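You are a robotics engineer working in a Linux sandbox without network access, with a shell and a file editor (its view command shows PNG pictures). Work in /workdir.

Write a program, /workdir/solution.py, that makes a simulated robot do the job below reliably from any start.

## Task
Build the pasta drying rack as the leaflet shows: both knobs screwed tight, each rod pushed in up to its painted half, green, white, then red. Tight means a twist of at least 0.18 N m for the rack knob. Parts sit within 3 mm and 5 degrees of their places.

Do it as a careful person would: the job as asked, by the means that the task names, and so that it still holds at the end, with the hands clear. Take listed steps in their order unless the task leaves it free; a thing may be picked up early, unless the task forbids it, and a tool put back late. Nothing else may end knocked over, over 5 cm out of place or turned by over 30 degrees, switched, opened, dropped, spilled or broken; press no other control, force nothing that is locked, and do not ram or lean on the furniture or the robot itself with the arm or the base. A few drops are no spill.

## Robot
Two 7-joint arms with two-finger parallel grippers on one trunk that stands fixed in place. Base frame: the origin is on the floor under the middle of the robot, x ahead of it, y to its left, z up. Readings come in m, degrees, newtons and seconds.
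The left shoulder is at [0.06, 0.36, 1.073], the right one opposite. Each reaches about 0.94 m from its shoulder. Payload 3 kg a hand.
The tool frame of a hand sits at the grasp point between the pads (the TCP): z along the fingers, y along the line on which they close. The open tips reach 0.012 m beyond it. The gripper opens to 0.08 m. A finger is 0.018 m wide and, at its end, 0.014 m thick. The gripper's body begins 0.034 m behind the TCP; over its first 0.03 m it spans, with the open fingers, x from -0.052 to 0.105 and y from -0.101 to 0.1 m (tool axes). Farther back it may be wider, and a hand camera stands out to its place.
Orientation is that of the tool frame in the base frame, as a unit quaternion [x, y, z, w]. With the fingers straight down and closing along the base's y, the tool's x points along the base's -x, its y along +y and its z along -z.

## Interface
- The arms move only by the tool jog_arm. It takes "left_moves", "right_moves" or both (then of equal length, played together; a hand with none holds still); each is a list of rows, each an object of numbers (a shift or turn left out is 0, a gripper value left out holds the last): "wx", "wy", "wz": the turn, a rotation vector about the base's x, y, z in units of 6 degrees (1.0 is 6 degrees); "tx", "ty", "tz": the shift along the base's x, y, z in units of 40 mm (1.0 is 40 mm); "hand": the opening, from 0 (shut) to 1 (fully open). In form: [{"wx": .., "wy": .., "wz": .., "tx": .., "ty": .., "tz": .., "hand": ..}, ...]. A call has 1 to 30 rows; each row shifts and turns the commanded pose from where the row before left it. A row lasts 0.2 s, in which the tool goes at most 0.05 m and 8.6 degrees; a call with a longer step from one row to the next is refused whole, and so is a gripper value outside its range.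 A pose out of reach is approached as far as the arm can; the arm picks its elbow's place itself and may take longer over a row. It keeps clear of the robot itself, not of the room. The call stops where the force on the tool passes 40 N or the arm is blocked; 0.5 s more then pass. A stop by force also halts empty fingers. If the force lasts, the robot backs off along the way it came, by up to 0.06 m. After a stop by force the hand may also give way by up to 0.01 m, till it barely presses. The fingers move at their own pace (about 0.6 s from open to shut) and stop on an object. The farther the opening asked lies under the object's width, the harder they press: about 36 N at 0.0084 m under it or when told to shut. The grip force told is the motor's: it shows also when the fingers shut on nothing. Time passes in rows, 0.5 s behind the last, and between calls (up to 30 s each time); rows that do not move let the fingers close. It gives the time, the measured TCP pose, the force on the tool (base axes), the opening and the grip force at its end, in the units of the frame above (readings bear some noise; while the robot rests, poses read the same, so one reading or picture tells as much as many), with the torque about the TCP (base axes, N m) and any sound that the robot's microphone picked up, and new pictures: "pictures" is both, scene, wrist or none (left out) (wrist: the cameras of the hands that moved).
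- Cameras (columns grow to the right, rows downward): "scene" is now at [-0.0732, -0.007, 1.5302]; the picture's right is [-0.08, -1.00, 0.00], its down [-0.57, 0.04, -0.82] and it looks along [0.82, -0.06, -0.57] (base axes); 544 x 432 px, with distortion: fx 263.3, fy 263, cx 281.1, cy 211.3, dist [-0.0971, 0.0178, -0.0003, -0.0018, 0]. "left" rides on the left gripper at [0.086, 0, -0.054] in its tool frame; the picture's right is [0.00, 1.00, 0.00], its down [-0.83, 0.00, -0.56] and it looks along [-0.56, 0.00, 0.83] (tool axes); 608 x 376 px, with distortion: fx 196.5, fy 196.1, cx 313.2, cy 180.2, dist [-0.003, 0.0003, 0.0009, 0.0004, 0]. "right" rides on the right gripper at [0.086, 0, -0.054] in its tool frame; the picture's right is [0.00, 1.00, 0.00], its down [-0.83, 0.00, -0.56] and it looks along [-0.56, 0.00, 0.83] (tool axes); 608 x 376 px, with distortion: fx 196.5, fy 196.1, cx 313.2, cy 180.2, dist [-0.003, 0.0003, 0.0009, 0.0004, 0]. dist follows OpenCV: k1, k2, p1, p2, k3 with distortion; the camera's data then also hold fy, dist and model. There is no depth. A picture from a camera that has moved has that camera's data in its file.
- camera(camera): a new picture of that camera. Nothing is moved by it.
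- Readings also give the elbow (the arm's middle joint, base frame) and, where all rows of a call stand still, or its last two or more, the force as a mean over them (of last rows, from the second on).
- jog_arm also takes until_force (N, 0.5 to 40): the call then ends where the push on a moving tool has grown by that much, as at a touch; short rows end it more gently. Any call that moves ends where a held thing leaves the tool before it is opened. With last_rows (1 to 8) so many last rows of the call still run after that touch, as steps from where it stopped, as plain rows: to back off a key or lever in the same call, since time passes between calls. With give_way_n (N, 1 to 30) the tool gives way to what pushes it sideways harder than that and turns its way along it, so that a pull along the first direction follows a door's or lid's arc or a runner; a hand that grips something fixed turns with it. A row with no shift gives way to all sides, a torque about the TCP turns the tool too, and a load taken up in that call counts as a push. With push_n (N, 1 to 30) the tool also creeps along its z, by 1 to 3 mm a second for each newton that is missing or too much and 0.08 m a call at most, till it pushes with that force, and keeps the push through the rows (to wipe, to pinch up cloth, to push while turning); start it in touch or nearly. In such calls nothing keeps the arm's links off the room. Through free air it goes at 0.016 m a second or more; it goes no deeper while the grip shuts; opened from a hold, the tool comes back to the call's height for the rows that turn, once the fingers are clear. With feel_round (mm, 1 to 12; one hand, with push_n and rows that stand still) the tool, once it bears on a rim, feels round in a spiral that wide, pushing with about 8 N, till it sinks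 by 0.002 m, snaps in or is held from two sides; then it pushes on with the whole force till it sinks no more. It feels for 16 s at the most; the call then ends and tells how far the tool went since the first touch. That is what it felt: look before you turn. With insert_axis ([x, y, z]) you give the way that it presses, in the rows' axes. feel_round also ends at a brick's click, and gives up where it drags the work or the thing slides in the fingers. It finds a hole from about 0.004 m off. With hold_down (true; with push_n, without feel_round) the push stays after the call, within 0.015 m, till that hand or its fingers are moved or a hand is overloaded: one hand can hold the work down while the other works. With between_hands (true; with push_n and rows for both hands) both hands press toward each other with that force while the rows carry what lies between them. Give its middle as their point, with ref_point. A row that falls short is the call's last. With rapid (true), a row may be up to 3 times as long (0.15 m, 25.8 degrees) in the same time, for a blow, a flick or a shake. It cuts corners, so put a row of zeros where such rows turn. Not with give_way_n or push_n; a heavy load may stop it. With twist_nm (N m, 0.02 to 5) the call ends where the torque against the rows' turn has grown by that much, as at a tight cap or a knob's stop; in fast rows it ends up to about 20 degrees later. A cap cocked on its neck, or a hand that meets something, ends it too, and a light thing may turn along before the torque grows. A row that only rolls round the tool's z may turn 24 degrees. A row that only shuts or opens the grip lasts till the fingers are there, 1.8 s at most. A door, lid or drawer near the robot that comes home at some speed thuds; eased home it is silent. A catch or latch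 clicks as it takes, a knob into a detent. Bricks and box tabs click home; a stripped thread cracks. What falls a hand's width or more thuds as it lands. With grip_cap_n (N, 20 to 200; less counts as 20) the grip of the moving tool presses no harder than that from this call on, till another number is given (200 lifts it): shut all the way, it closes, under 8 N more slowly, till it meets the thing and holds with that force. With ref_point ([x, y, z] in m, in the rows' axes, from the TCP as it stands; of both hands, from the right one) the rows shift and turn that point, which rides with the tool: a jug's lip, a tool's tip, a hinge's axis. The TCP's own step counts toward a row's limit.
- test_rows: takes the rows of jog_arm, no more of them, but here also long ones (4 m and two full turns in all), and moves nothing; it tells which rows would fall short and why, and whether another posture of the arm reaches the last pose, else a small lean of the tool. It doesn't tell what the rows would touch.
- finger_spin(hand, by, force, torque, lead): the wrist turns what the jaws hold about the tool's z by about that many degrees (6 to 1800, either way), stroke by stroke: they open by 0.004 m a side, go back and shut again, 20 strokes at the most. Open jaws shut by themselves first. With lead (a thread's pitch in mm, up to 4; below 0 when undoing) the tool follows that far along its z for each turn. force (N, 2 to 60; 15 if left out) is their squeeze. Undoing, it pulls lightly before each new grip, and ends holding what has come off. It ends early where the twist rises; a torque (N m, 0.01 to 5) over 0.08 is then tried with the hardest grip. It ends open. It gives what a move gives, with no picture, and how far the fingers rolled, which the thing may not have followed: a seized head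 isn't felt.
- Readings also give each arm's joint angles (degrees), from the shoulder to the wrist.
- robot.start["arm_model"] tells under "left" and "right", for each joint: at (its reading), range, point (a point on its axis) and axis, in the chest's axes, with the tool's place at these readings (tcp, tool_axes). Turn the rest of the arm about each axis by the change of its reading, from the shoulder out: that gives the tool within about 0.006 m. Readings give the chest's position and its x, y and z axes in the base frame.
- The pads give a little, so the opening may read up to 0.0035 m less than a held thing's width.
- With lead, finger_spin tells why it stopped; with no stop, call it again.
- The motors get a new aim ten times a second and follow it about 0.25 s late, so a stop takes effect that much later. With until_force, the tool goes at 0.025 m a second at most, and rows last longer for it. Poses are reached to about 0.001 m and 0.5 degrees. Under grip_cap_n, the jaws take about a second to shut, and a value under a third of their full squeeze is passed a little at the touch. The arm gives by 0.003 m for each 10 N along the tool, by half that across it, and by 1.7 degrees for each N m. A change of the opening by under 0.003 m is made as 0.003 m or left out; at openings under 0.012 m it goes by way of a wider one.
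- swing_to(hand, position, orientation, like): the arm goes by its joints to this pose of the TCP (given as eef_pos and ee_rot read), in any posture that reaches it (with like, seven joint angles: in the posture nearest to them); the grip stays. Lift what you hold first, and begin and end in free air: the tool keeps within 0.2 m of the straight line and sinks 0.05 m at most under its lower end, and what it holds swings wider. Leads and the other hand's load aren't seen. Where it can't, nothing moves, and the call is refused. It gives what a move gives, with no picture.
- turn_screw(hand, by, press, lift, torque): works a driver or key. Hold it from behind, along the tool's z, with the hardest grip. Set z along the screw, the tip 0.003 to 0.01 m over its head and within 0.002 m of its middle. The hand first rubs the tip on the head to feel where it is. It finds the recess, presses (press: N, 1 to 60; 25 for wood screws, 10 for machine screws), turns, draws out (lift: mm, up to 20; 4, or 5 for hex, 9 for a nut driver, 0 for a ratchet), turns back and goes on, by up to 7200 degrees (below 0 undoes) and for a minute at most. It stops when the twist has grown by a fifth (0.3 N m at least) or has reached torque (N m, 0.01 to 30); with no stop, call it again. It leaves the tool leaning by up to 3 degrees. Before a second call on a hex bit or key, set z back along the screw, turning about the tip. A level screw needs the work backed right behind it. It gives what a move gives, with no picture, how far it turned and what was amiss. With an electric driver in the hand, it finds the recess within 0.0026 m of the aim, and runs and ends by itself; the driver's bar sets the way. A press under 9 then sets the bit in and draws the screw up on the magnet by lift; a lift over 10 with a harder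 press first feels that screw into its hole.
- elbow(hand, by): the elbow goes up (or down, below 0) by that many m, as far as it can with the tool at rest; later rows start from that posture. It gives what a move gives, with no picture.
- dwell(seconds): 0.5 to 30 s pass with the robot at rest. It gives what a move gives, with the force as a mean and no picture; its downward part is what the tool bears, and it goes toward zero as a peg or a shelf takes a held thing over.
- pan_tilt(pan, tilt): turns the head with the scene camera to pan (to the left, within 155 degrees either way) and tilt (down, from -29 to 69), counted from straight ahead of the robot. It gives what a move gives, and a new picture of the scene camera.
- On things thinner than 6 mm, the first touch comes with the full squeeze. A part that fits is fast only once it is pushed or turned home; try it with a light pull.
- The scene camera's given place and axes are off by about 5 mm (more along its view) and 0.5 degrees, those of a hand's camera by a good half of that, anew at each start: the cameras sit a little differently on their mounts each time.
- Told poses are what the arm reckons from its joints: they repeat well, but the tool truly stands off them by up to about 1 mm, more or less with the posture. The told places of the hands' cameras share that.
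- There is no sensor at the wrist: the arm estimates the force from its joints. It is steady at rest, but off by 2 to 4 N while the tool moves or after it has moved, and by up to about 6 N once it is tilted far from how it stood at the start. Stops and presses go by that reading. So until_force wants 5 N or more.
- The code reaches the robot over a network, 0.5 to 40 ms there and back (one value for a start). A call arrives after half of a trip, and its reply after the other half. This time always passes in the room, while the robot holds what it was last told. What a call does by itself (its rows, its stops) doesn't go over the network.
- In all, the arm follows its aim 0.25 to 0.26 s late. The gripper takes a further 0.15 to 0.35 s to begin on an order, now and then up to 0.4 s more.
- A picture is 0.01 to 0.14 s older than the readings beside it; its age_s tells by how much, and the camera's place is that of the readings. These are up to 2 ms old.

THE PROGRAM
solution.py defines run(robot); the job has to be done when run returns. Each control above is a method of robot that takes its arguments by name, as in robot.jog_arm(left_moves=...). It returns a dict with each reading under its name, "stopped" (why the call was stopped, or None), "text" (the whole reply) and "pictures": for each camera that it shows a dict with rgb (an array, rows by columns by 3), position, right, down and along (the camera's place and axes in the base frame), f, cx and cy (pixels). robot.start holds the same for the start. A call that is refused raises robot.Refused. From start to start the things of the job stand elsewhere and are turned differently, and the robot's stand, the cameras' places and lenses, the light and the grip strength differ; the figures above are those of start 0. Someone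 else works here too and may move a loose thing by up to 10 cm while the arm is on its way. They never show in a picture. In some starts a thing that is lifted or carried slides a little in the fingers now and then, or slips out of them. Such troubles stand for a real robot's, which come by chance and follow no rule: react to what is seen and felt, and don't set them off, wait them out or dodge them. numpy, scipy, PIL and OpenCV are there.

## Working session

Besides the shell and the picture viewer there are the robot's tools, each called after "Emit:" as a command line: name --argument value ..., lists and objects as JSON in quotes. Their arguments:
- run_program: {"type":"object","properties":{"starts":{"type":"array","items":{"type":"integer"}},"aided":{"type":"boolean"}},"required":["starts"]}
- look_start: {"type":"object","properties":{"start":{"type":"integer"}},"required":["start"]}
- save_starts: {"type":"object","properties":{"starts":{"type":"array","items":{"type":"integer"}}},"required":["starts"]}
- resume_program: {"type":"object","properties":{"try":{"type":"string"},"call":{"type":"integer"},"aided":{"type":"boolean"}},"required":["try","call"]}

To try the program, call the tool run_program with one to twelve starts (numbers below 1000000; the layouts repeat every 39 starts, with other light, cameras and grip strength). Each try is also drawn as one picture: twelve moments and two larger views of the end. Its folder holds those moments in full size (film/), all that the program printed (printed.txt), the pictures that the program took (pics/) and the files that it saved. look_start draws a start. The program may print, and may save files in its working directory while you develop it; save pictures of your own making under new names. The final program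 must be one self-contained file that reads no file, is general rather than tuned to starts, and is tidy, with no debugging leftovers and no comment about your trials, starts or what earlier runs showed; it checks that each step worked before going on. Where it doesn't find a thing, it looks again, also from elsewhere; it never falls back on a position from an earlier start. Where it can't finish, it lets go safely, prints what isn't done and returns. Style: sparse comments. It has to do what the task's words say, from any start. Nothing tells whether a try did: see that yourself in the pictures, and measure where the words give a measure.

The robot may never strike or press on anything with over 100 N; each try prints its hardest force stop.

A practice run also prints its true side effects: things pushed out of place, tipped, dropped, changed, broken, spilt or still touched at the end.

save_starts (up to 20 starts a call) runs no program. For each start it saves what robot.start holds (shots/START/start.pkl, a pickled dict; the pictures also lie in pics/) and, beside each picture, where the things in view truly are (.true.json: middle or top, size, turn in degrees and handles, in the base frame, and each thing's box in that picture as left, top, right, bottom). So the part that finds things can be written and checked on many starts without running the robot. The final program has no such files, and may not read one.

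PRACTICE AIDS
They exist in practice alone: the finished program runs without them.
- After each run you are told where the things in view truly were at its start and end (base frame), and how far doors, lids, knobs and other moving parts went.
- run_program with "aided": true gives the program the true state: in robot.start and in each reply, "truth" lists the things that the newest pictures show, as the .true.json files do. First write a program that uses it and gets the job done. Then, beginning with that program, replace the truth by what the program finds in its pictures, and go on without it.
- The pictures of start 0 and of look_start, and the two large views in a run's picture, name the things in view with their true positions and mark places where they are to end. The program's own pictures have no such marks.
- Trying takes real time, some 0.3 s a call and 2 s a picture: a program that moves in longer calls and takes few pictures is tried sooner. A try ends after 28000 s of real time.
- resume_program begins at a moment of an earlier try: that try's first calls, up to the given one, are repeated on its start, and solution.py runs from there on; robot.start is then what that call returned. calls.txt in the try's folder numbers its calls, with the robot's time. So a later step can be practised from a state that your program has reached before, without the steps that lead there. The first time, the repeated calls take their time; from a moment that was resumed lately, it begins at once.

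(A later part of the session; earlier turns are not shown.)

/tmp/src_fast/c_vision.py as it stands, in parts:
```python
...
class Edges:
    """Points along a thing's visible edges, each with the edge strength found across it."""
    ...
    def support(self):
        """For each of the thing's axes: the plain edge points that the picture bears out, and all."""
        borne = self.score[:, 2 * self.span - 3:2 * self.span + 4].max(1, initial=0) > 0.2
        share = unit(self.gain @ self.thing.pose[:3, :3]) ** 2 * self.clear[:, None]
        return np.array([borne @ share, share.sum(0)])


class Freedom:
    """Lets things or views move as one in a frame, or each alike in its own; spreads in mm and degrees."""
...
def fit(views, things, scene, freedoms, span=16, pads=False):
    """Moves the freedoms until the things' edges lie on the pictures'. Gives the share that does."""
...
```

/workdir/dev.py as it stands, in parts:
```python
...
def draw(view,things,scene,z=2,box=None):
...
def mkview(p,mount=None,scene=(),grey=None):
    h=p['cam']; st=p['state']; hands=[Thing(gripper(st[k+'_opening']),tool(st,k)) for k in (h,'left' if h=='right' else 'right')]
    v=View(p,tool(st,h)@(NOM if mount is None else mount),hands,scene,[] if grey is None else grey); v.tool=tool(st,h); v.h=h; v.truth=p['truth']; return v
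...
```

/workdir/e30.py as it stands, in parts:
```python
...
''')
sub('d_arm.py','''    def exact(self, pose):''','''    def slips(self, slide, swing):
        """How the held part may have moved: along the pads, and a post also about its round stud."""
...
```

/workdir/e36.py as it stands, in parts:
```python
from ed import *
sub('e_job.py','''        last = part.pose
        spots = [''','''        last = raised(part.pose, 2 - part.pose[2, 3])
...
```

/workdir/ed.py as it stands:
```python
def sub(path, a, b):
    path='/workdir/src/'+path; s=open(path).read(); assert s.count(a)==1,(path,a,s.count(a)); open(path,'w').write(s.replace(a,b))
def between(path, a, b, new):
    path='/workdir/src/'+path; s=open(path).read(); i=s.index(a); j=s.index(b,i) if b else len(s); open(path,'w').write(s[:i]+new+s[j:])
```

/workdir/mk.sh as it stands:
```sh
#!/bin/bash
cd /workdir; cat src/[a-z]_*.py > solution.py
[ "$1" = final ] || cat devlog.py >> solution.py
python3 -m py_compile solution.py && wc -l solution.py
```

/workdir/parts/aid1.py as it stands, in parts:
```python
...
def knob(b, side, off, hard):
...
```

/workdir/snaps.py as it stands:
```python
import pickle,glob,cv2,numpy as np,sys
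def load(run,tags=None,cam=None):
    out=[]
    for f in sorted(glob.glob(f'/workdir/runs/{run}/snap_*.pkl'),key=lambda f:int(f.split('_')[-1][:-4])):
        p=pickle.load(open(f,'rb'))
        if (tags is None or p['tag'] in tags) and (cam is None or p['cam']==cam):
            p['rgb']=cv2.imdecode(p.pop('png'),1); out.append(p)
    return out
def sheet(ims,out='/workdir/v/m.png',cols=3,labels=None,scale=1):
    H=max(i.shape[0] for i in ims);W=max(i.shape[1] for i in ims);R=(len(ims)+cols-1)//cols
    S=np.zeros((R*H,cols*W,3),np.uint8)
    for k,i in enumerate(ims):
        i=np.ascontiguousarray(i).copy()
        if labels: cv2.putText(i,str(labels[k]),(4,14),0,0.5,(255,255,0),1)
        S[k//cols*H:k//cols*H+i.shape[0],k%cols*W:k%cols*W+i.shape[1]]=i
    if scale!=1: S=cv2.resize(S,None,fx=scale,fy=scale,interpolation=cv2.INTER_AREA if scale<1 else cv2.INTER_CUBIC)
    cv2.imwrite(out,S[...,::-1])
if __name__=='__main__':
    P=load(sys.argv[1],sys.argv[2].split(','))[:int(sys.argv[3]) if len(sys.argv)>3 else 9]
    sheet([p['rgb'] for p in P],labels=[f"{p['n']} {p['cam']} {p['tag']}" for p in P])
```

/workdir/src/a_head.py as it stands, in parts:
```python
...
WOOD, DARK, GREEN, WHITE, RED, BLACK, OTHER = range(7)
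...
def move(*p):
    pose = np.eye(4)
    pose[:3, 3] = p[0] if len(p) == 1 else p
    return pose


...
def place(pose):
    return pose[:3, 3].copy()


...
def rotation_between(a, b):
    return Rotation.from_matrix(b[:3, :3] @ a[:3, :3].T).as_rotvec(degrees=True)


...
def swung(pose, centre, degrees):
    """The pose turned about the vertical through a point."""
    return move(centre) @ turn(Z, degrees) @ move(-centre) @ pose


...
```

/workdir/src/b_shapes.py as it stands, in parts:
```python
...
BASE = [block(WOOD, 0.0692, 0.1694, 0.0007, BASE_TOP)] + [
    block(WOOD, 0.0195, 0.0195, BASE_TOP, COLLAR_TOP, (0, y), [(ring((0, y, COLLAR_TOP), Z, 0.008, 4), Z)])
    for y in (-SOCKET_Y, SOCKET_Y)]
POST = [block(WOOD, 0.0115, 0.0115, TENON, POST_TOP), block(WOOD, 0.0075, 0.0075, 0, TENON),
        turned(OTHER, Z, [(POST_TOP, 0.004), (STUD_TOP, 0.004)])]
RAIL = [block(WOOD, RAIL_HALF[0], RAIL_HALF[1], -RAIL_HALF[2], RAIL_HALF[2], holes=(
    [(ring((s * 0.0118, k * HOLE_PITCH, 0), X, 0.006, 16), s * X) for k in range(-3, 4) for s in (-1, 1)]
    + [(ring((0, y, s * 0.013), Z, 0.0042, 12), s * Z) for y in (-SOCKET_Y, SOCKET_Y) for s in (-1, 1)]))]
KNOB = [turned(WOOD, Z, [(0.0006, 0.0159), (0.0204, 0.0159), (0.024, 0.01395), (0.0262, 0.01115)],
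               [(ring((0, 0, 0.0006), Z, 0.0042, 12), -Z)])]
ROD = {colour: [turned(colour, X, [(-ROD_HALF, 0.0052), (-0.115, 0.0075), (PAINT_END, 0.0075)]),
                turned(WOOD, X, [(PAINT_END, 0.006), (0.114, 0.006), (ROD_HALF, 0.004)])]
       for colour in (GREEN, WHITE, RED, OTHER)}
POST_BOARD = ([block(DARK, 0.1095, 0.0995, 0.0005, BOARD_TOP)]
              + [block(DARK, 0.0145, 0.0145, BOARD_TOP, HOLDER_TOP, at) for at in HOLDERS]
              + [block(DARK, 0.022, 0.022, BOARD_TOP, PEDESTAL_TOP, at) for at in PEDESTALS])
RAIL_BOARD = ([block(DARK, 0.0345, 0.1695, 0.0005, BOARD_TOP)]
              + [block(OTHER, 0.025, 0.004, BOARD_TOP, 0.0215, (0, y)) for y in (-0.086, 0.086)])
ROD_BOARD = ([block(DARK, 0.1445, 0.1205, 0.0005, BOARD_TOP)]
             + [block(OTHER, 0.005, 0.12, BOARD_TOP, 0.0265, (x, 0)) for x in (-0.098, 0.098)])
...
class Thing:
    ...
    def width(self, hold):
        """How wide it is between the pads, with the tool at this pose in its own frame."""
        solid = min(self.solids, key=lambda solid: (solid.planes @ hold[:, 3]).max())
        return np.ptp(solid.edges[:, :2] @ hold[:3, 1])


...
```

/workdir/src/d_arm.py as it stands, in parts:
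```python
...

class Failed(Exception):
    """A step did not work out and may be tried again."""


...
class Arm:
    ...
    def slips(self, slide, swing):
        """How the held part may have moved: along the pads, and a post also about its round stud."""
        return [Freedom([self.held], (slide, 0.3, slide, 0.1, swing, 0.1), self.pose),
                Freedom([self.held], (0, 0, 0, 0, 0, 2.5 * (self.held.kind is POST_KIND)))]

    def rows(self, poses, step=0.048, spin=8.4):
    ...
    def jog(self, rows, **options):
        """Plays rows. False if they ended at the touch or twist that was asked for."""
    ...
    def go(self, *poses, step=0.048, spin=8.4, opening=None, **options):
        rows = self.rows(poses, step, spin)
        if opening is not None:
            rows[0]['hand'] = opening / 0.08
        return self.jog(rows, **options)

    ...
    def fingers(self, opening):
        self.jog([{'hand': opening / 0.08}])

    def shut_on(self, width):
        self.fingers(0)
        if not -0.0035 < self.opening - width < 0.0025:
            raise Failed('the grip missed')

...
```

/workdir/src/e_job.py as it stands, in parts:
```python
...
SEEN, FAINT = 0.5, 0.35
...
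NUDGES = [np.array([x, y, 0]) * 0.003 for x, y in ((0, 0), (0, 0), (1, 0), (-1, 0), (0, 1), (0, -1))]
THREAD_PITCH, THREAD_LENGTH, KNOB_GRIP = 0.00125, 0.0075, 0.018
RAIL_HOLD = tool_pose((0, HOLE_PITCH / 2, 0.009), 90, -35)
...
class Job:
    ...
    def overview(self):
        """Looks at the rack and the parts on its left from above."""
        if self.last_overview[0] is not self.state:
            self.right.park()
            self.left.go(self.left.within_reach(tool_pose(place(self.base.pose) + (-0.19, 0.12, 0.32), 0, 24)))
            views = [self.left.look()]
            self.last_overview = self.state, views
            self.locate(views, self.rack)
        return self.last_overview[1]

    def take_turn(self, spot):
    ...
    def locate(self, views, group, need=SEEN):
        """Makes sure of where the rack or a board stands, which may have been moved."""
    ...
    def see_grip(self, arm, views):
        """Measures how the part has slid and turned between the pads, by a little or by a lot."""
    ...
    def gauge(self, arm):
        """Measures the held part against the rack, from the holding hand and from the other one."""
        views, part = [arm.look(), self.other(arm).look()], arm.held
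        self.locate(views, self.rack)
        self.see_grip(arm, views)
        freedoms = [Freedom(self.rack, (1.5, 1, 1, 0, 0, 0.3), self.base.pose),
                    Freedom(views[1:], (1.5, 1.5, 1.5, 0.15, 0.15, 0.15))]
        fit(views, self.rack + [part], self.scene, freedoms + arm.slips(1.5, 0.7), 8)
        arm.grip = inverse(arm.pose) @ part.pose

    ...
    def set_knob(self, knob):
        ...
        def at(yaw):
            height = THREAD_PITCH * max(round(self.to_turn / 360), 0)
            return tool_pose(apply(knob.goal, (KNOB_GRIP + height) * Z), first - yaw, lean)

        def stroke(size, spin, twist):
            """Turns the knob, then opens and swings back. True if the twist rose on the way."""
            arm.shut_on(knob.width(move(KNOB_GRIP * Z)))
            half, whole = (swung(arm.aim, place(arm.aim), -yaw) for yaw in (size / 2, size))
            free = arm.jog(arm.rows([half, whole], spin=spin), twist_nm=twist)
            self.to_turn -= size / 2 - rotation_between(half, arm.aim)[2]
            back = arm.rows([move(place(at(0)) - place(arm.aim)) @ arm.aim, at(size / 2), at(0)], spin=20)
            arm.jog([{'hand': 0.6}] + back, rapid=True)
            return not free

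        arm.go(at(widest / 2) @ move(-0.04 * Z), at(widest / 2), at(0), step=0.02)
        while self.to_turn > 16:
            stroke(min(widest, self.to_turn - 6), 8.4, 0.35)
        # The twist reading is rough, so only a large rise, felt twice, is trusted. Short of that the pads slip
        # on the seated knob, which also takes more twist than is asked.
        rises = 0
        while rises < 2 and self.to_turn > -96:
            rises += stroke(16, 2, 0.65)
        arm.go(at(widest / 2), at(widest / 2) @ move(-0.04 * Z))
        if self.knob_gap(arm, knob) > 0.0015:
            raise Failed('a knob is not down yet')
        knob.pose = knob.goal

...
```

```bash
cd /workdir && cat src/c_vision.py
```

```text
# ---------------------------------------------------------------- vision

# Typical log(R/B), log(R/G) and log(G) of each colour against the table top, and their spreads.
TINTS = np.array([[0.6, 0.225, -0.4], [0.58, 0.3, -1.1], [0.0, -0.35, -0.5], [0.1, 0.04, 0.0],
                  [0.88, 0.78, -0.9], [0.1, 0.05, -1.5], [0, 0, 0]], np.float32)
SPREADS = np.array([[0.16, 0.08, 0.6], [0.2, 0.1, 0.45], [0.2, 0.15, 0.7], [0.16, 0.1, 0.45],
                    [0.28, 0.2, 0.7], [0.5, 0.25, 0.5], [9, 9, 9]], np.float32)
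OUTLINE, CREASE, HOLE = range(3)


class View:
    """An undistorted picture, its camera's pose, and where the grippers were."""

    def __init__(self, picture, pose, hands, scene, greys):
        self.pose, self.hands = pose, hands
        self.lens = np.array([[picture['f'], 0, picture['cx']],
                              [0, picture.get('fy', picture['f']), picture['cy']], [0, 0, 1]])
        self.image = cv2.undistort(np.asarray(picture['rgb'], np.float32), self.lens,
                                   np.array(picture.get('dist', np.zeros(5)), float))
        self.grey = self._table_colour(scene, greys)
        self.strange = np.ones(self.image.shape[:2], np.float32)

    def _table_colour(self, scene, greys):
        """The table's brightness in this picture, with its usual hue in this camera's."""
        spots = np.mgrid[0.58:0.98:0.008, -0.4:0.62:0.008, TABLE:TABLE + 1].reshape(3, -1).T
        seen = self.read(self.project(spots)[0][None])[0][self.shows(spots, scene)]
        seen = seen[(np.abs(np.log((seen[:, 0] + 4) / (seen[:, 2] + 4)) + 0.07) < 0.33) & (seen[:, 1] > 70)]
        if len(seen) > 150:
            greys.append(np.median(seen, 0))
        greys = np.array(greys or [(140, 143, 150)], np.float32)
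        return np.median(greys / greys[:, 1:2], 0) * greys[-1, 1]

    def shows(self, points, scene=()):
        """Which points are in the picture and hidden neither by a hand nor by these things."""
        inside, eye = self.project(points)[1], place(self.pose)
        inside[inside] = first_hit(self.hands + list(scene), eye, points[inside] - eye)[0] < 0
        return inside

    def project(self, points):
        local = apply(inverse(self.pose), points) @ self.lens.T
        pixels = local[..., :2] / np.maximum(local[..., 2:], 1e-3)
        inside = ((pixels > 4) & (pixels < np.array(self.image.shape[1::-1]) - 5)).all(-1)
        return pixels, inside & (local[..., 2] > 0.02)

    def rays(self, pixels):
        return np.c_[pixels, np.ones(len(pixels))] @ inverse(self.lens).T @ self.pose[:3, :3].T

    def read(self, pixels, image=None):
        return cv2.remap(self.image if image is None else image, pixels.astype(np.float32), None, cv2.INTER_LINEAR,
                         borderMode=cv2.BORDER_REPLICATE)

    def set_aside(self, things):
        """From now on the edges of these things count for no other."""
        for thing in things:
            for pixel in np.rint(Edges(self, thing, things, 1).pixels).astype(int).tolist():
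                cv2.circle(self.strange, pixel, 2, 0, -1)

    def likeness(self, rgb, colour):
        r, g, b = np.moveaxis(np.log((rgb + 4) / (self.grey + 4)), -1, 0)
        far = (((np.stack([r - b, r - g, g], -1) - TINTS[colour]) / SPREADS[colour]) ** 2).sum(-1)
        return 1 / (1 + (far / 4.5) ** 2)

    def cue(self, points, colour, wooden):
        """How much these points look like a top face of this colour. Before wood, only the shade around it tells."""
        pixels = self.project(points)[0]
        rgb = self.read(pixels)
        like = self.likeness(rgb, colour)
        if colour != WOOD:
            return like
        light = np.log(self.image[..., 1] + 4)
        bright = np.tanh((light - cv2.GaussianBlur(light, (0, 0), 6)) / 0.12) * self.strange / 2
        return np.where(self.shows(points, wooden), like - self.likeness(rgb, DARK), like * self.read(pixels, bright))


class Edges:
    """Points along a thing's visible edges, each with the edge strength found across it."""

    def __init__(self, view, thing, scene, span):
        self.view, self.thing, self.span = view, thing, span
        self._sample()
        self._keep_visible(scene + view.hands)
        self.score = self._measure() if len(self.points) else np.zeros((0, 4 * span + 1), np.float32)

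    def _sample(self):
        view, pose = self.view, self.thing.pose
        eye = apply(inverse(pose), place(view.pose))
        solids = self.thing.solids
        a, b, n1, n2, out = np.vstack([s.edges for s in solids]).transpose(1, 0, 2)
        hole = np.concatenate([np.arange(len(s.edges)) >= s.first_hole for s in solids])
        colour = np.concatenate([np.full(len(s.edges), s.colour) for s in solids])
        f1, f2 = ((unit(eye - a) * n).sum(1) for n in (n1, n2))
        kind = np.select([hole & (f1 > 0.4), f1 * f2 < 0, (np.minimum(f1, f2) > 0.12) & ((n1 * n2).sum(1) < 0.75)],
                         [HOLE, OUTLINE, CREASE], -1)
        length = norm(b - a)
        count = np.where((kind >= 0) & (colour != OTHER), np.ceil(length / 0.001), 0).astype(int)
        edge = np.repeat(np.arange(len(a)), count)
        along = (np.arange(len(edge)) - (np.cumsum(count) - count)[edge] + 0.5) / count[edge]
        points = apply(pose, a[edge] + along[:, None] * (b - a)[edge])
        step = ((b - a) / np.maximum(count, 1)[:, None])[edge] @ pose[:3, :3].T
        pixels, inside = view.project(points)
        gone = np.cumsum(inside * norm(view.project(points + step)[0] - pixels) / np.where(hole[edge], 2, 4))
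        keep = np.flatnonzero(np.diff(np.floor(gone), prepend=0) > 0)
        self.edge, self.points, self.pixels = edge[keep], points[keep], pixels[keep]
        self.kind, self.inner = kind[self.edge], colour[self.edge]
        sight = self.points - place(view.pose)
        across = np.cross(step[keep], sight)
        across *= np.sign((across * (out[self.edge] @ pose[:3, :3].T)).sum(1))[:, None]
        normals = across @ view.pose[:3, :2] / np.diag(view.lens)[:2]
        self.normals = unit(normals)
        self.gain = across / (norm(normals) * (sight @ view.pose[:3, 2]) + 1e-18)[:, None]

    def _keep_visible(self, scene):
        scene = [self.thing] + [t for t in scene if t is not self.thing]
        (owner, colour), (beyond, self.outer) = (
            first_hit(scene, place(self.view.pose), self.view.rays(self.pixels + side * self.normals))
            for side in (-1.5, 2))
        keep = (owner == 0) & (colour == self.inner) & ((self.kind == OUTLINE) | (beyond == 0))
        keep &= ~np.isin(beyond, [i for i, t in enumerate(scene) if i and t in self.view.hands])
        for name in 'edge points pixels kind inner outer normals gain'.split():
            setattr(self, name, getattr(self, name)[keep])
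        self.clear = (self.kind == HOLE) | (self.inner != self.outer)
        self.weight = np.where(self.clear, 1, 0.4) / np.sqrt(1 + np.bincount(self.edge)[self.edge] / 12)

    def _measure(self):
        offsets = np.arange(-2 * self.span - 5, 2 * self.span + 6) / 2
        line = self.pixels[:, None] + offsets[:, None] * self.normals[:, None]
        beside = (self.normals[:, ::-1] * [-1, 1])[:, None] * np.where(self.kind == HOLE, 0.5, 1.3)[:, None, None]
        rgb = sum(self.view.read(line + k * beside) for k in (-1, 0, 1)) / 3
        inner, outer = rgb[:, 1:-9], rgb[:, 9:-1]
        slope = norm(rgb[:, 2:-2][:, 4:] + rgb[:, 2:-2][:, 3:-1] - rgb[:, 2:-2][:, 1:-3] - rgb[:, 2:-2][:, :-4])
        left, middle, right = slope[:, :-2], slope[:, 1:-1], slope[:, 2:]
        self.found = offsets[5:-5] + np.clip((right - left) / (4 * (2 * middle - left - right) + 1e-6), -0.25, 0.25)
        own, other, kind = self.inner[:, None], self.outer[:, None], self.kind[:, None]
        like = self.view.likeness
        brighter = np.tanh(6 * np.log((inner[..., 1] + 4) / (outer[..., 1] + 4)))
        fitting = np.select(
            [kind == HOLE, other == OTHER, (own == WOOD) & (other == DARK), (own == DARK) & (other == WOOD)],
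            [like(outer, own) * np.maximum(-brighter, 0), like(inner, own) * (1 - 0.75 * like(outer, own)),
             like(inner, own) * like(outer, other) * (0.6 + 0.4 * brighter),
             like(inner, own) * like(outer, other) * (0.6 - 0.4 * brighter)],
            like(inner, own) * like(outer, other))
        strength = np.tanh((middle / (0.22 * (rgb[:, 5:-5].mean(-1) + 30))) ** 2)
        return (strength * fitting * (middle >= left) * (middle > right)).astype(np.float32)

    def support(self):
        """For each of the thing's axes: the plain edge points that the picture bears out, and all."""
        borne = self.score[:, 2 * self.span - 3:2 * self.span + 4].max(1, initial=0) > 0.2
        share = unit(self.gain @ self.thing.pose[:3, :3]) ** 2 * self.clear[:, None]
        return np.array([borne @ share, share.sum(0)])


class Freedom:
    """Lets things or views move as one in a frame, or each alike in its own; spreads in mm and degrees."""

    def __init__(self, members, spreads, frame=None):
        self.members, self.frame = members, frame
        self.spreads = np.array(spreads, float) * np.repeat([1e-3, np.pi / 180], 3)
        self.used = np.zeros(6)

    def slopes(self, edges):
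        slopes = np.zeros((len(edges.points), 6))
        for member, sign in ((edges.thing, 1), (edges.view, -1)):
            if member in self.members:
                frame = member.pose if self.frame is None else self.frame
                lever = np.cross(edges.points - place(frame), edges.gain)
                slopes += sign * np.c_[edges.gain @ frame[:3, :3], lever @ frame[:3, :3]]
        return slopes * self.spreads

    def shift(self, step):
        self.used += step
        step = step * self.spreads
        change = move(step[:3]) @ turn(np.degrees(step[3:]))
        for member in self.members:
            frame = member.pose if self.frame is None else self.frame
            member.pose = frame @ change @ inverse(frame) @ member.pose


def fit(views, things, scene, freedoms, span=16, pads=False):
    """Moves the freedoms until the things' edges lie on the pictures'. Gives the share that does."""
    random = np.random.default_rng(0)
    for reach in (span, span // 2, 3, 3):
        edges = [Edges(view, thing, scene, reach) for view in views for thing in things + view.hands[:pads]]
        score, weight = np.vstack([e.score for e in edges]), np.concatenate([e.weight for e in edges])
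        if len(score) < 8:
            return 0.0
        found = np.vstack([e.found for e in edges if len(e.points)])
        slopes = np.vstack([np.hstack([f.slopes(e) for f in freedoms]) for e in edges])
        used = np.concatenate([f.used for f in freedoms])
        step = np.zeros(len(used))
        if reach > 3:
            step = _search(score * weight[:, None], slopes, used, random)
        for window in (1.6, 1.1, 0.8, 0.7):
            near = score * np.exp(-0.5 * ((found - (slopes @ step)[:, None]) / window) ** 2)
            rows, best = np.arange(len(near)), near.argmax(1)
            pull = slopes.T * near[rows, best] * weight / 0.5 ** 2
            step = np.linalg.solve(pull @ slopes + np.eye(len(step)), pull @ found[rows, best] - used)
        for freedom, part in zip(freedoms, step.reshape(-1, 6)):
            freedom.shift(part)
    borne, seen = sum(e.support() for e in edges)
    return min(borne.sum() / max(seen.sum(), 12), ((borne + 2) / (seen + 2)).min() + 0.15)


def _search(score, slopes, used, random):
    """Tries many steps of each freedom in turn, ever finer, for the most edge strength."""
    step = np.zeros(len(used))
    centre = score.shape[1] // 2
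    for scale, blur in ((1.2, 4), (0.5, 3), (0.2, 2), (0.08, 1.5)):
        kernel = np.exp(-0.5 * (np.arange(-8, 9) / blur) ** 2).astype(np.float32)
        soft = np.minimum(cv2.filter2D(score.astype(np.float32), -1, kernel[None], borderType=cv2.BORDER_CONSTANT),
                          1.2 * score.max(1, keepdims=True))
        for first in range(0, len(used), 6):
            block = slice(first, first + 6)
            rows = np.flatnonzero(slopes[:, block].any(1))
            if not len(rows) or norm(slopes[rows, block]).max() < 1:
                continue
            thin = len(rows) // 300 + 1
            rows = rows[::thin]
            tries = np.vstack([np.zeros(6), scale * random.normal(size=(600, 6)) * slopes[:, block].any(0)])
            index = np.rint(2 * (slopes[rows] @ step + tries @ slopes[rows, block].T)).astype(int) + centre
            gain = thin * (soft[rows, np.clip(index, 0, 2 * centre)] * (np.abs(index - centre) <= centre)).sum(1)
            step[block] += tries[np.argmax(gain - 0.5 * norm(used[block] + step[block] + tries) ** 2)]
    return step


def search(views, solids, rest, around, reach, headings, scene=(), wooden=()):
    """The three poses near a place where a thing lying as in `rest` best matches the pictures' colours."""
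    inner, outer, colours = [], [], []
    for solid in solids:
        if solid.colour == OTHER or any(other.radius > 3 * solid.radius for other in solids):
            continue
        corners = apply(rest, solid.edges[:, :2].reshape(-1, 3))
        low, high = corners.min(0), corners.max(0)
        half, middle = (high - low)[:2] / 2, (high + low)[:2] / 2
        angle = np.linspace(0, 2 * np.pi, 24, endpoint=False)
        rim = np.c_[np.cos(angle), np.sin(angle)]
        rim /= np.abs(rim).max(1, keepdims=True)
        height = np.full(len(rim), high[2] - min(0.007, (high[2] - low[2]) / 4))
        inner.append(np.c_[middle + rim * np.maximum(half - 0.008, half / 3), height])
        outer.append(np.c_[middle + rim * (half + 0.008), height])
        colours += [solid.colour] * len(rim)
    inner, outer, cell = np.vstack(inner), np.vstack(outer), 0.003
    size, border = int(reach / cell), int(np.abs(outer[:, :2]).max() * 1.5 / cell) + 2
    ticks = np.arange(-size - border, size + border + 1) * cell
    grid = np.stack(np.meshgrid(around[0] + ticks, around[1] + ticks, inner[:, 2].mean(), indexing='ij'), -1)[:, :, 0]
    maps, weight = dict.fromkeys(colours, 0), 1e-3
    for view in views:
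        inside = view.shows(grid, scene)
        weight += inside
        for colour in maps:
            maps[colour] += inside * view.cue(grid, colour, wooden)
    totals = np.zeros((len(headings), 2 * size + 1, 2 * size + 1), np.float32)
    for total, angle in zip(totals, headings):
        for points, sign in ((inner, 1), (outer, -0.7)):
            cells = np.rint(apply(turn(Z, angle), points)[:, :2] / cell).astype(int) + border
            for (i, j), colour in zip(cells, colours):
                window = np.s_[i:i + 2 * size + 1, j:j + 2 * size + 1]
                total += sign * maps[colour][window] / weight[window]
    for _ in range(3):
        k, i, j = np.unravel_index(totals.argmax(), totals.shape)
        totals[:, max(i - 4, 0):i + 5, max(j - 4, 0):j + 5] = -np.inf
        yield move(around[0] + (i - size) * cell, around[1] + (j - size) * cell, 0) @ turn(Z, headings[k]) @ rest
```

```bash
cd /workdir && export OMP_NUM_THREADS=1 && cat > q5.py <<'E'
from dev import *
import sys
run=sys.argv[1]; ns=[int(a) for a in sys.argv[2:]]
SOL=dict(base=BASE, post=POST, rail=RAIL, knob=KNOB, green=ROD[GREEN], white=ROD[WHITE], red=ROD[RED], rod=ROD[OTHER], pboard=POST_BOARD, rboard=RAIL_BOARD, dboard=ROD_BOARD)
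ims=[]
for n in ns:
    p=pickle.load(open(f'runs/{run}/snap_{n:03d}.pkl','rb')); p['rgb']=cv2.imdecode(p.pop('png'),1)
    scene=[Thing(SOL[k],P) for k,P in p['scene']]
    v=mkview(p,p['mount'],scene)
    rack=[t for t in scene if t.solids is BASE or t.solids is RAIL or t.solids is POST]
    s=fit([v],rack,scene,[Freedom(rack,(3,3,0,0,0,.7),rack[0].pose)])
    print(n,s,v.grey,sum(Edges(v,t,scene,3).support() for t in rack))
    ims.append(draw(v,rack,scene,1))
sheet(ims,cols=2,scale=1.4)
E
python3 q5.py 031_start308 122 124
```

```text
122 0.3735496564438111 [164.5  173.08 178.64] [[ 44.18  87.16  46.66]
 [ 77.34 110.87 196.79]]
124 0.9202898550724634 [125.76 130.78 136.09] [[70.89 19.9  36.21]
 [80.76 20.25 36.99]]
```

View /workdir/v/m.png

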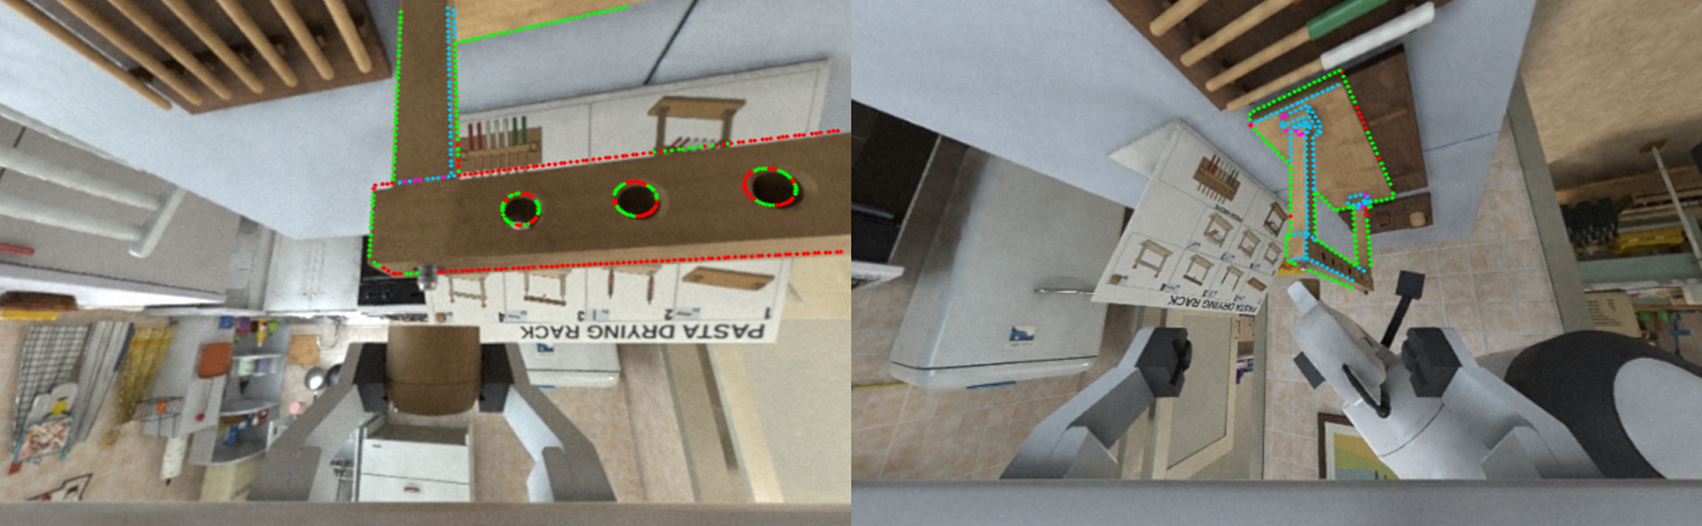

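```bash
cd /workdir && export OMP_NUM_THREADS=1 && python3 - <<'E'
from ed import *
sub('d_arm.py','''    def shut_on(self, width):
        self.fingers(0)
''','''    def shut_on(self, width, squeeze=FULL_SQUEEZE):
        self.jog([{'hand': 0}], grip_cap_n=squeeze)
''')
sub('d_arm.py','''class Failed(Exception):''','''FULL_SQUEEZE, LIGHT_SQUEEZE = 200, 28


class Failed(Exception):''')
sub('e_job.py','''        self.locate(views, self.rack)
        self.see_grip(arm, views)
''','''        self.locate(views, self.rack, FAINT)
        self.see_grip(arm, views)
''')
sub('e_job.py','''        fit(views, self.rack + [part], self.scene, freedoms + arm.slips(1.5, 0.7), 8)
''','''        if fit(views, self.rack + [part], self.scene, freedoms + arm.slips(1.5, 0.7), 8) < SEEN:
            raise Failed('the pictures of the rack do not agree')
''')
between('e_job.py','        def stroke(size, spin, twist):','        arm.go(at(widest / 2), at(widest / 2) @ move(-0.04 * Z))','''        def stroke(begin, size, spin, twist, squeeze=FULL_SQUEEZE):
            """Turns the knob until the twist rises, then opens and swings back."""
            arm.shut_on(knob.width(move(KNOB_GRIP * Z)), squeeze)
            half, whole = (swung(arm.aim, place(arm.aim), -yaw) for yaw in (size / 2, size))
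            arm.jog(arm.rows([half, whole], spin=spin), twist_nm=twist)
            self.to_turn -= size / 2 - rotation_between(half, arm.aim)[2]
            back = [move(place(at(begin)) - place(arm.aim)) @ arm.aim, at(begin + size / 2), at(begin)]
            arm.jog([{'hand': 0.6}] + arm.rows(back, spin=20), rapid=True)

        arm.go(at(widest / 2) @ move(-0.04 * Z), at(widest / 2), at(0), step=0.02)
        while self.to_turn > 16:
            stroke(0, min(widest, self.to_turn - 6), 8.4, 0.35)
        # The twist reading is too rough to stop at the twist asked, so the knob is turned on until the pads slip,
        # which takes more: in short firm strokes, then over a whole lobe with a grip too light to drag the rack.
        size = min(widest, KNOB_LOBE)
        begin = (widest - size) / 2
        arm.go(at(begin))
        for _ in range(4):
            stroke(begin, 16, 2, 0.65)
        for _ in range(2):
            stroke(begin, size, 2, 0.65, LIGHT_SQUEEZE)
''')
sub('e_job.py','THREAD_PITCH, THREAD_LENGTH, KNOB_GRIP = 0.00125, 0.0075, 0.018','THREAD_PITCH, THREAD_LENGTH, KNOB_GRIP, KNOB_LOBE = 0.00125, 0.0075, 0.018, 45')
E
grep -n "def set_knob" -A48 src/e_job.py; cat mock.py | head -70
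```

```text
626:    def set_knob(self, knob):
627-        if knob not in self.rack:
628-            self.start_knob(knob)
629-        arm = max(self.arms, key=lambda arm: self.sweep(arm, knob)[0] + 20 * arm.side)
630-        self.other(arm).park()
631-        by_eye = 360 * self.knob_gap(arm, knob) / THREAD_PITCH
632-        if by_eye > max(self.to_turn, 0) + 400:
633-            self.to_turn = by_eye
634-        widest, lean, first = self.sweep(arm, knob)
635-        if widest < 20:
636-            raise Failed('a knob is out of reach')
637-
638-        def at(yaw):
639-            height = THREAD_PITCH * max(round(self.to_turn / 360), 0)
640-            return tool_pose(apply(knob.goal, (KNOB_GRIP + height) * Z), first - yaw, lean)
641-
642-        def stroke(begin, size, spin, twist, squeeze=FULL_SQUEEZE):
643-            """Turns the knob until the twist rises, then opens and swings back."""
644-            arm.shut_on(knob.width(move(KNOB_GRIP * Z)), squeeze)
645-            half, whole = (swung(arm.aim, place(arm.aim), -yaw) for yaw in (size / 2, size))
646-            arm.jog(arm.rows([half, whole], spin=spin), twist_nm=twist)
647-            self.to_turn -= size / 2 - rotation_between(half, arm.aim)[2]
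648-            back = [move(place(at(begin)) - place(arm.aim)) @ arm.aim, at(begin + size / 2), at(begin)]
649-            arm.jog([{'hand': 0.6}] + arm.rows(back, spin=20), rapid=True)
650-
651-        arm.go(at(widest / 2) @ move(-0.04 * Z), at(widest / 2), at(0), step=0.02)
652-        while self.to_turn > 16:
653-            stroke(0, min(widest, self.to_turn - 6), 8.4, 0.35)
654-        # The twist reading is too rough to stop at the twist asked, so the knob is turned on until the pads slip,
655-        # which takes more: in short firm strokes, then over a whole lobe with a grip too light to drag the rack.
656-        size = min(widest, KNOB_LOBE)
657-        begin = (widest - size) / 2
658-        arm.go(at(begin))
659-        for _ in range(4):
660-            stroke(begin, 16, 2, 0.65)
661-        for _ in range(2):
662-            stroke(begin, size, 2, 0.65, LIGHT_SQUEEZE)
663-        arm.go(at(widest / 2), at(widest / 2) @ move(-0.04 * Z))
664-        if self.knob_gap(arm, knob) > 0.0015:
665-            raise Failed('a knob is not down yet')
666-        knob.pose = knob.goal
667-
668-    # ---- rods
669-
670-    def plan_rod(self, rod):
671-        """The arm, its hold and its roll about the rod at the board that reach both board and hole best."""
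672-        def merit(plan):
673-            arm, hold, before, after = plan
674-            spare = arm.spare(level(rod.pose) @ turn(X, before) @ hold, rod.goal @ turn(X, after) @ hold)
from dev import *
import collections
def box(lo,hi,d=0.012):
    g=np.stack(np.meshgrid(*[np.linspace(a,b,max(2,int((b-a)/d)+1)) for a,b in zip(lo,hi)],indexing='ij'),-1).reshape(-1,3)
    return g[((g==lo)|(g==hi)).any(1)]
BODY=np.vstack([box((-.052,-.101,-.11),(.036,.101,-.034)),box((.036,-.03,-.085),(.105,.03,-.034)),box((-.05,-.05,-.26),(.05,.05,-.11),.02)])
def fingers(o): return np.vstack([box((-.009,min(s*o/2,s*(o/2+.014)),-.007),(.009,max(s*o/2,s*(o/2+.014)),.012),.006) for s in(-1,1)]+[box((-.009,min(s*(o/2+.008),s*(o/2+.03)),-.034),(.009,max(s*(o/2+.008),s*(o/2+.03)),-.022),.008) for s in(-1,1)])
def dist(t,P):
    L=apply(inverse(t.pose),P); d=9
    for s in t.solids:
        if norm(L-s.centre).min()>s.radius+0.03: continue
        d=min(d,(L@s.planes[:,:3].T+s.planes[:,3]).max(1).min())
    return d
def label(t):
    for k,v in dict(base=BASE,post=POST,rail=RAIL,knob=KNOB,g=ROD[GREEN],w=ROD[WHITE],r=ROD[RED],pb=POST_BOARD,rb=RAIL_BOARD,db=ROD_BOARD).items():
        if t.solids is v: return k
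class Mock:
    class Refused(Exception): pass
    def __init__(s,i):
        s.start=pickle.load(open(f'shots/{i}/start.pkl','rb')); s.st={k:v for k,v in s.start.items() if k!='pictures'}; s.t=0; s.pics=0; s.n=0
        s.P={h:tool(s.st,h) for h in('left','right')}; s.W={}
        s.T={}
        for c in ('scene','left','right'):
            for k,v in true_things(json.load(open(f'shots/{i}/pics/000_{c}.true.json'))['things']).items():
                if len(v)>len(s.T.get(k,[])): s.T[k]=v
    def where(s):
        f=sys._getframe(2);o=[]
        while f:
            if isinstance(f.f_locals.get('self'),Job) and f.f_code.co_name not in('attempt','build'): o.append('%s:%d'%(f.f_code.co_name,f.f_lineno))
            f=f.f_back
        return '<'.join(o[:2]) if o else 'end'
    def warn(s,k,v): s.W[k]=min(s.W.get(k,9),v)
    def jog_arm(s,**kw):
        h='left' if 'left_moves' in kw else 'right'; arm=getattr(s.job,h); rows=kw[h+'_moves']; assert 1<=len(rows)<=30; stop=None; w=s.where(); s.n+=1; s.t+=.5
        if kw.get('until_force',12)<12:
            tot=sum(np.array([r['tx'],r['ty'],r['tz']]) for r in rows)*0.04; tot-=unit(tot)*0.005
            rows=[dict(zip(('tx','ty','tz'),tot/0.04/len(rows)))]*len(rows); stop='asked'
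        for r in rows:
            d=np.array([r.get(k,0) for k in('tx','ty','tz')])*.04; a=np.array([r.get(k,0) for k in('wx','wy','wz')])*6; m=3 if kw.get('rapid') else 1
            assert norm(d)<=.05*m and norm(a)<=8.6*m,(w,r)
            s.t+=1.2 if len(r)==1 else .2
            P=s.P[h]; s.P[h]=P=move(place(P)+d)@turn(a)@move(-place(P))@P
            if 'hand' in r:
                o=r['hand']*.08
                if o==0:
                    t=min([t for t in s.job.scene if t not in s.job.boards],key=lambda t:dist(t,place(P)[None])); o=dict(base=.039,post=.0073,rail=.026,knob=.031).get(label(t),.014)
                s.st[h+'_opening']=o
            sp=arm.spare(P)
            if sp<0.004: s.warn((w,'reach'),sp)
            if s.job.rods[0].solids is ROD[OTHER]: continue
            B=apply(P,BODY); F=apply(P,fingers(s.st[h+'_opening']))
            if B[:,2].min()<TABLE+.012: s.warn((w,'table'),B[:,2].min()-TABLE)
            o='left' if h=='right' else 'right'
            dd=norm(B[::7,None]-apply(s.P[o],BODY[::7])).min()
            if dd<0.05: s.warn((w,'other hand'),dd)
            H=None
            if arm.held: H=apply(P@arm.grip,np.vstack([np.linspace(q.edges[:,0],q.edges[:,1],8).reshape(-1,3) for q in arm.held.solids]))
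            for t in s.job.scene:
                if t is arm.held: continue
                x=dist(t,B)
                if x<0.008: s.warn((w,'body',label(t)),x)
                x=dist(t,F)
                if x<0.002 and dist(t,place(P)[None])>0.003: s.warn((w,'finger',label(t)),x)
                if H is not None:
                    x=dist(t,H)
                    if x<0.006: s.warn((w,'held '+label(arm.held),label(t)),x)
        s.st=dict(s.st); s.st[h+'_eef_pos']=place(s.P[h]); s.st[h+'_ee_rot']=Rotation.from_matrix(s.P[h][:3,:3]).as_quat(); s.st['stopped']=stop; s.st['text']=stop or ''
        return s.st
def look(self): self.job.robot.pics+=1; self.job.robot.t+=1; return None
def mfit(views,things,scene,freedoms,*a,**k):
```

```bash
cd /workdir && export OMP_NUM_THREADS=1 && timeout 560 python3 mock.py 0 7 28 2>&1 | cut -c1-200 | tail -50; ./mk.sh
```

```text
The rack is built.
0: 828s 329c 103p; The rack is built.
7: 859s 340c 105p; The rack is built.
28: 906s 376c 105p; 
draw_base_near:1246<<lambda>:1551 finger base 1 [(0, 7)]
enter_rod:1447<set_rod:1504 held g rail 3 [(-13, 0), (-13, 7), (-13, 28)]
enter_rod:1447<set_rod:1504 held r rail 3 [(-13, 0), (-13, 7), (-13, 28)]
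enter_rod:1447<set_rod:1504 held w rail 3 [(-13, 0), (-13, 7), (-13, 28)]
fetch_rod:1412<set_rod:1503 held g db 3 [(6, 0), (6, 7), (6, 28)]
fetch_rod:1412<set_rod:1503 held r db 3 [(6, 0), (6, 7), (6, 28)]
fetch_rod:1412<set_rod:1503 held w db 3 [(6, 0), (6, 7), (6, 28)]
pick:911<set_rail:1281 body post 2 [(5, 7), (5, 28)]
pick:919<fetch_rod:1411 finger db 1 [(-2, 28)]
pick:919<set_rail:1281 body post 2 [(5, 7), (5, 28)]
pick:919<set_rail:1281 body rail 3 [(-8, 0), (-8, 7), (-8, 28)]
pick:919<start_knob:1310 body pb 2 [(8, 0), (8, 7)]
pick:919<start_knob:1310 table 2 [(11, 0), (11, 7)]
pick:920<fetch_rod:1411 finger db 1 [(-2, 28)]
pick:920<set_rail:1281 body post 2 [(5, 7), (5, 28)]
pick:920<set_rail:1281 body rail 3 [(-8, 0), (-8, 7), (-8, 28)]
pick:920<start_knob:1310 body pb 2 [(8, 0), (8, 7)]
pick:920<start_knob:1310 table 2 [(11, 0), (11, 7)]
push_in:1458<enter_rod:1450 held g rail 3 [(-12, 0), (-12, 7), (-12, 28)]
push_in:1458<enter_rod:1450 held r rail 3 [(-12, 0), (-12, 7), (-12, 28)]
push_in:1458<enter_rod:1450 held w rail 3 [(-12, 0), (-12, 7), (-12, 28)]
push_in:1459<enter_rod:1450 held g rail 3 [(-13, 28), (-12, 0), (-12, 7)]
push_in:1459<enter_rod:1450 held r rail 3 [(-12, 0), (-12, 7), (-12, 28)]
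push_in:1459<enter_rod:1450 held w rail 3 [(-12, 0), (-12, 7), (-12, 28)]
push_in:1460<enter_rod:1450 finger w 1 [(1, 28)]
put_down:968<set_post:1269 held post base 3 [(-10, 0), (-10, 7), (-10, 28)]
put_down:968<set_rail:1287 held rail post 3 [(0, 0), (0, 7), (0, 28)]
set_post:1262<<lambda>:1551 held post pb 3 [(-7, 0), (-7, 7), (-7, 28)]
set_rail:1282<<lambda>:1551 body post 2 [(5, 7), (5, 28)]
set_rail:1285<<lambda>:1551 body post 1 [(5, 7)]
set_rail:1288<<lambda>:1551 body rail 3 [(-8, 0), (-8, 7), (-8, 28)]
start_knob:1317<set_knob:1350 held knob post 3 [(0, 0), (0, 7), (0, 28)]
start_knob:1318<set_knob:1350 held knob post 3 [(0, 0), (0, 7), (0, 28)]
1637 solution.py
```

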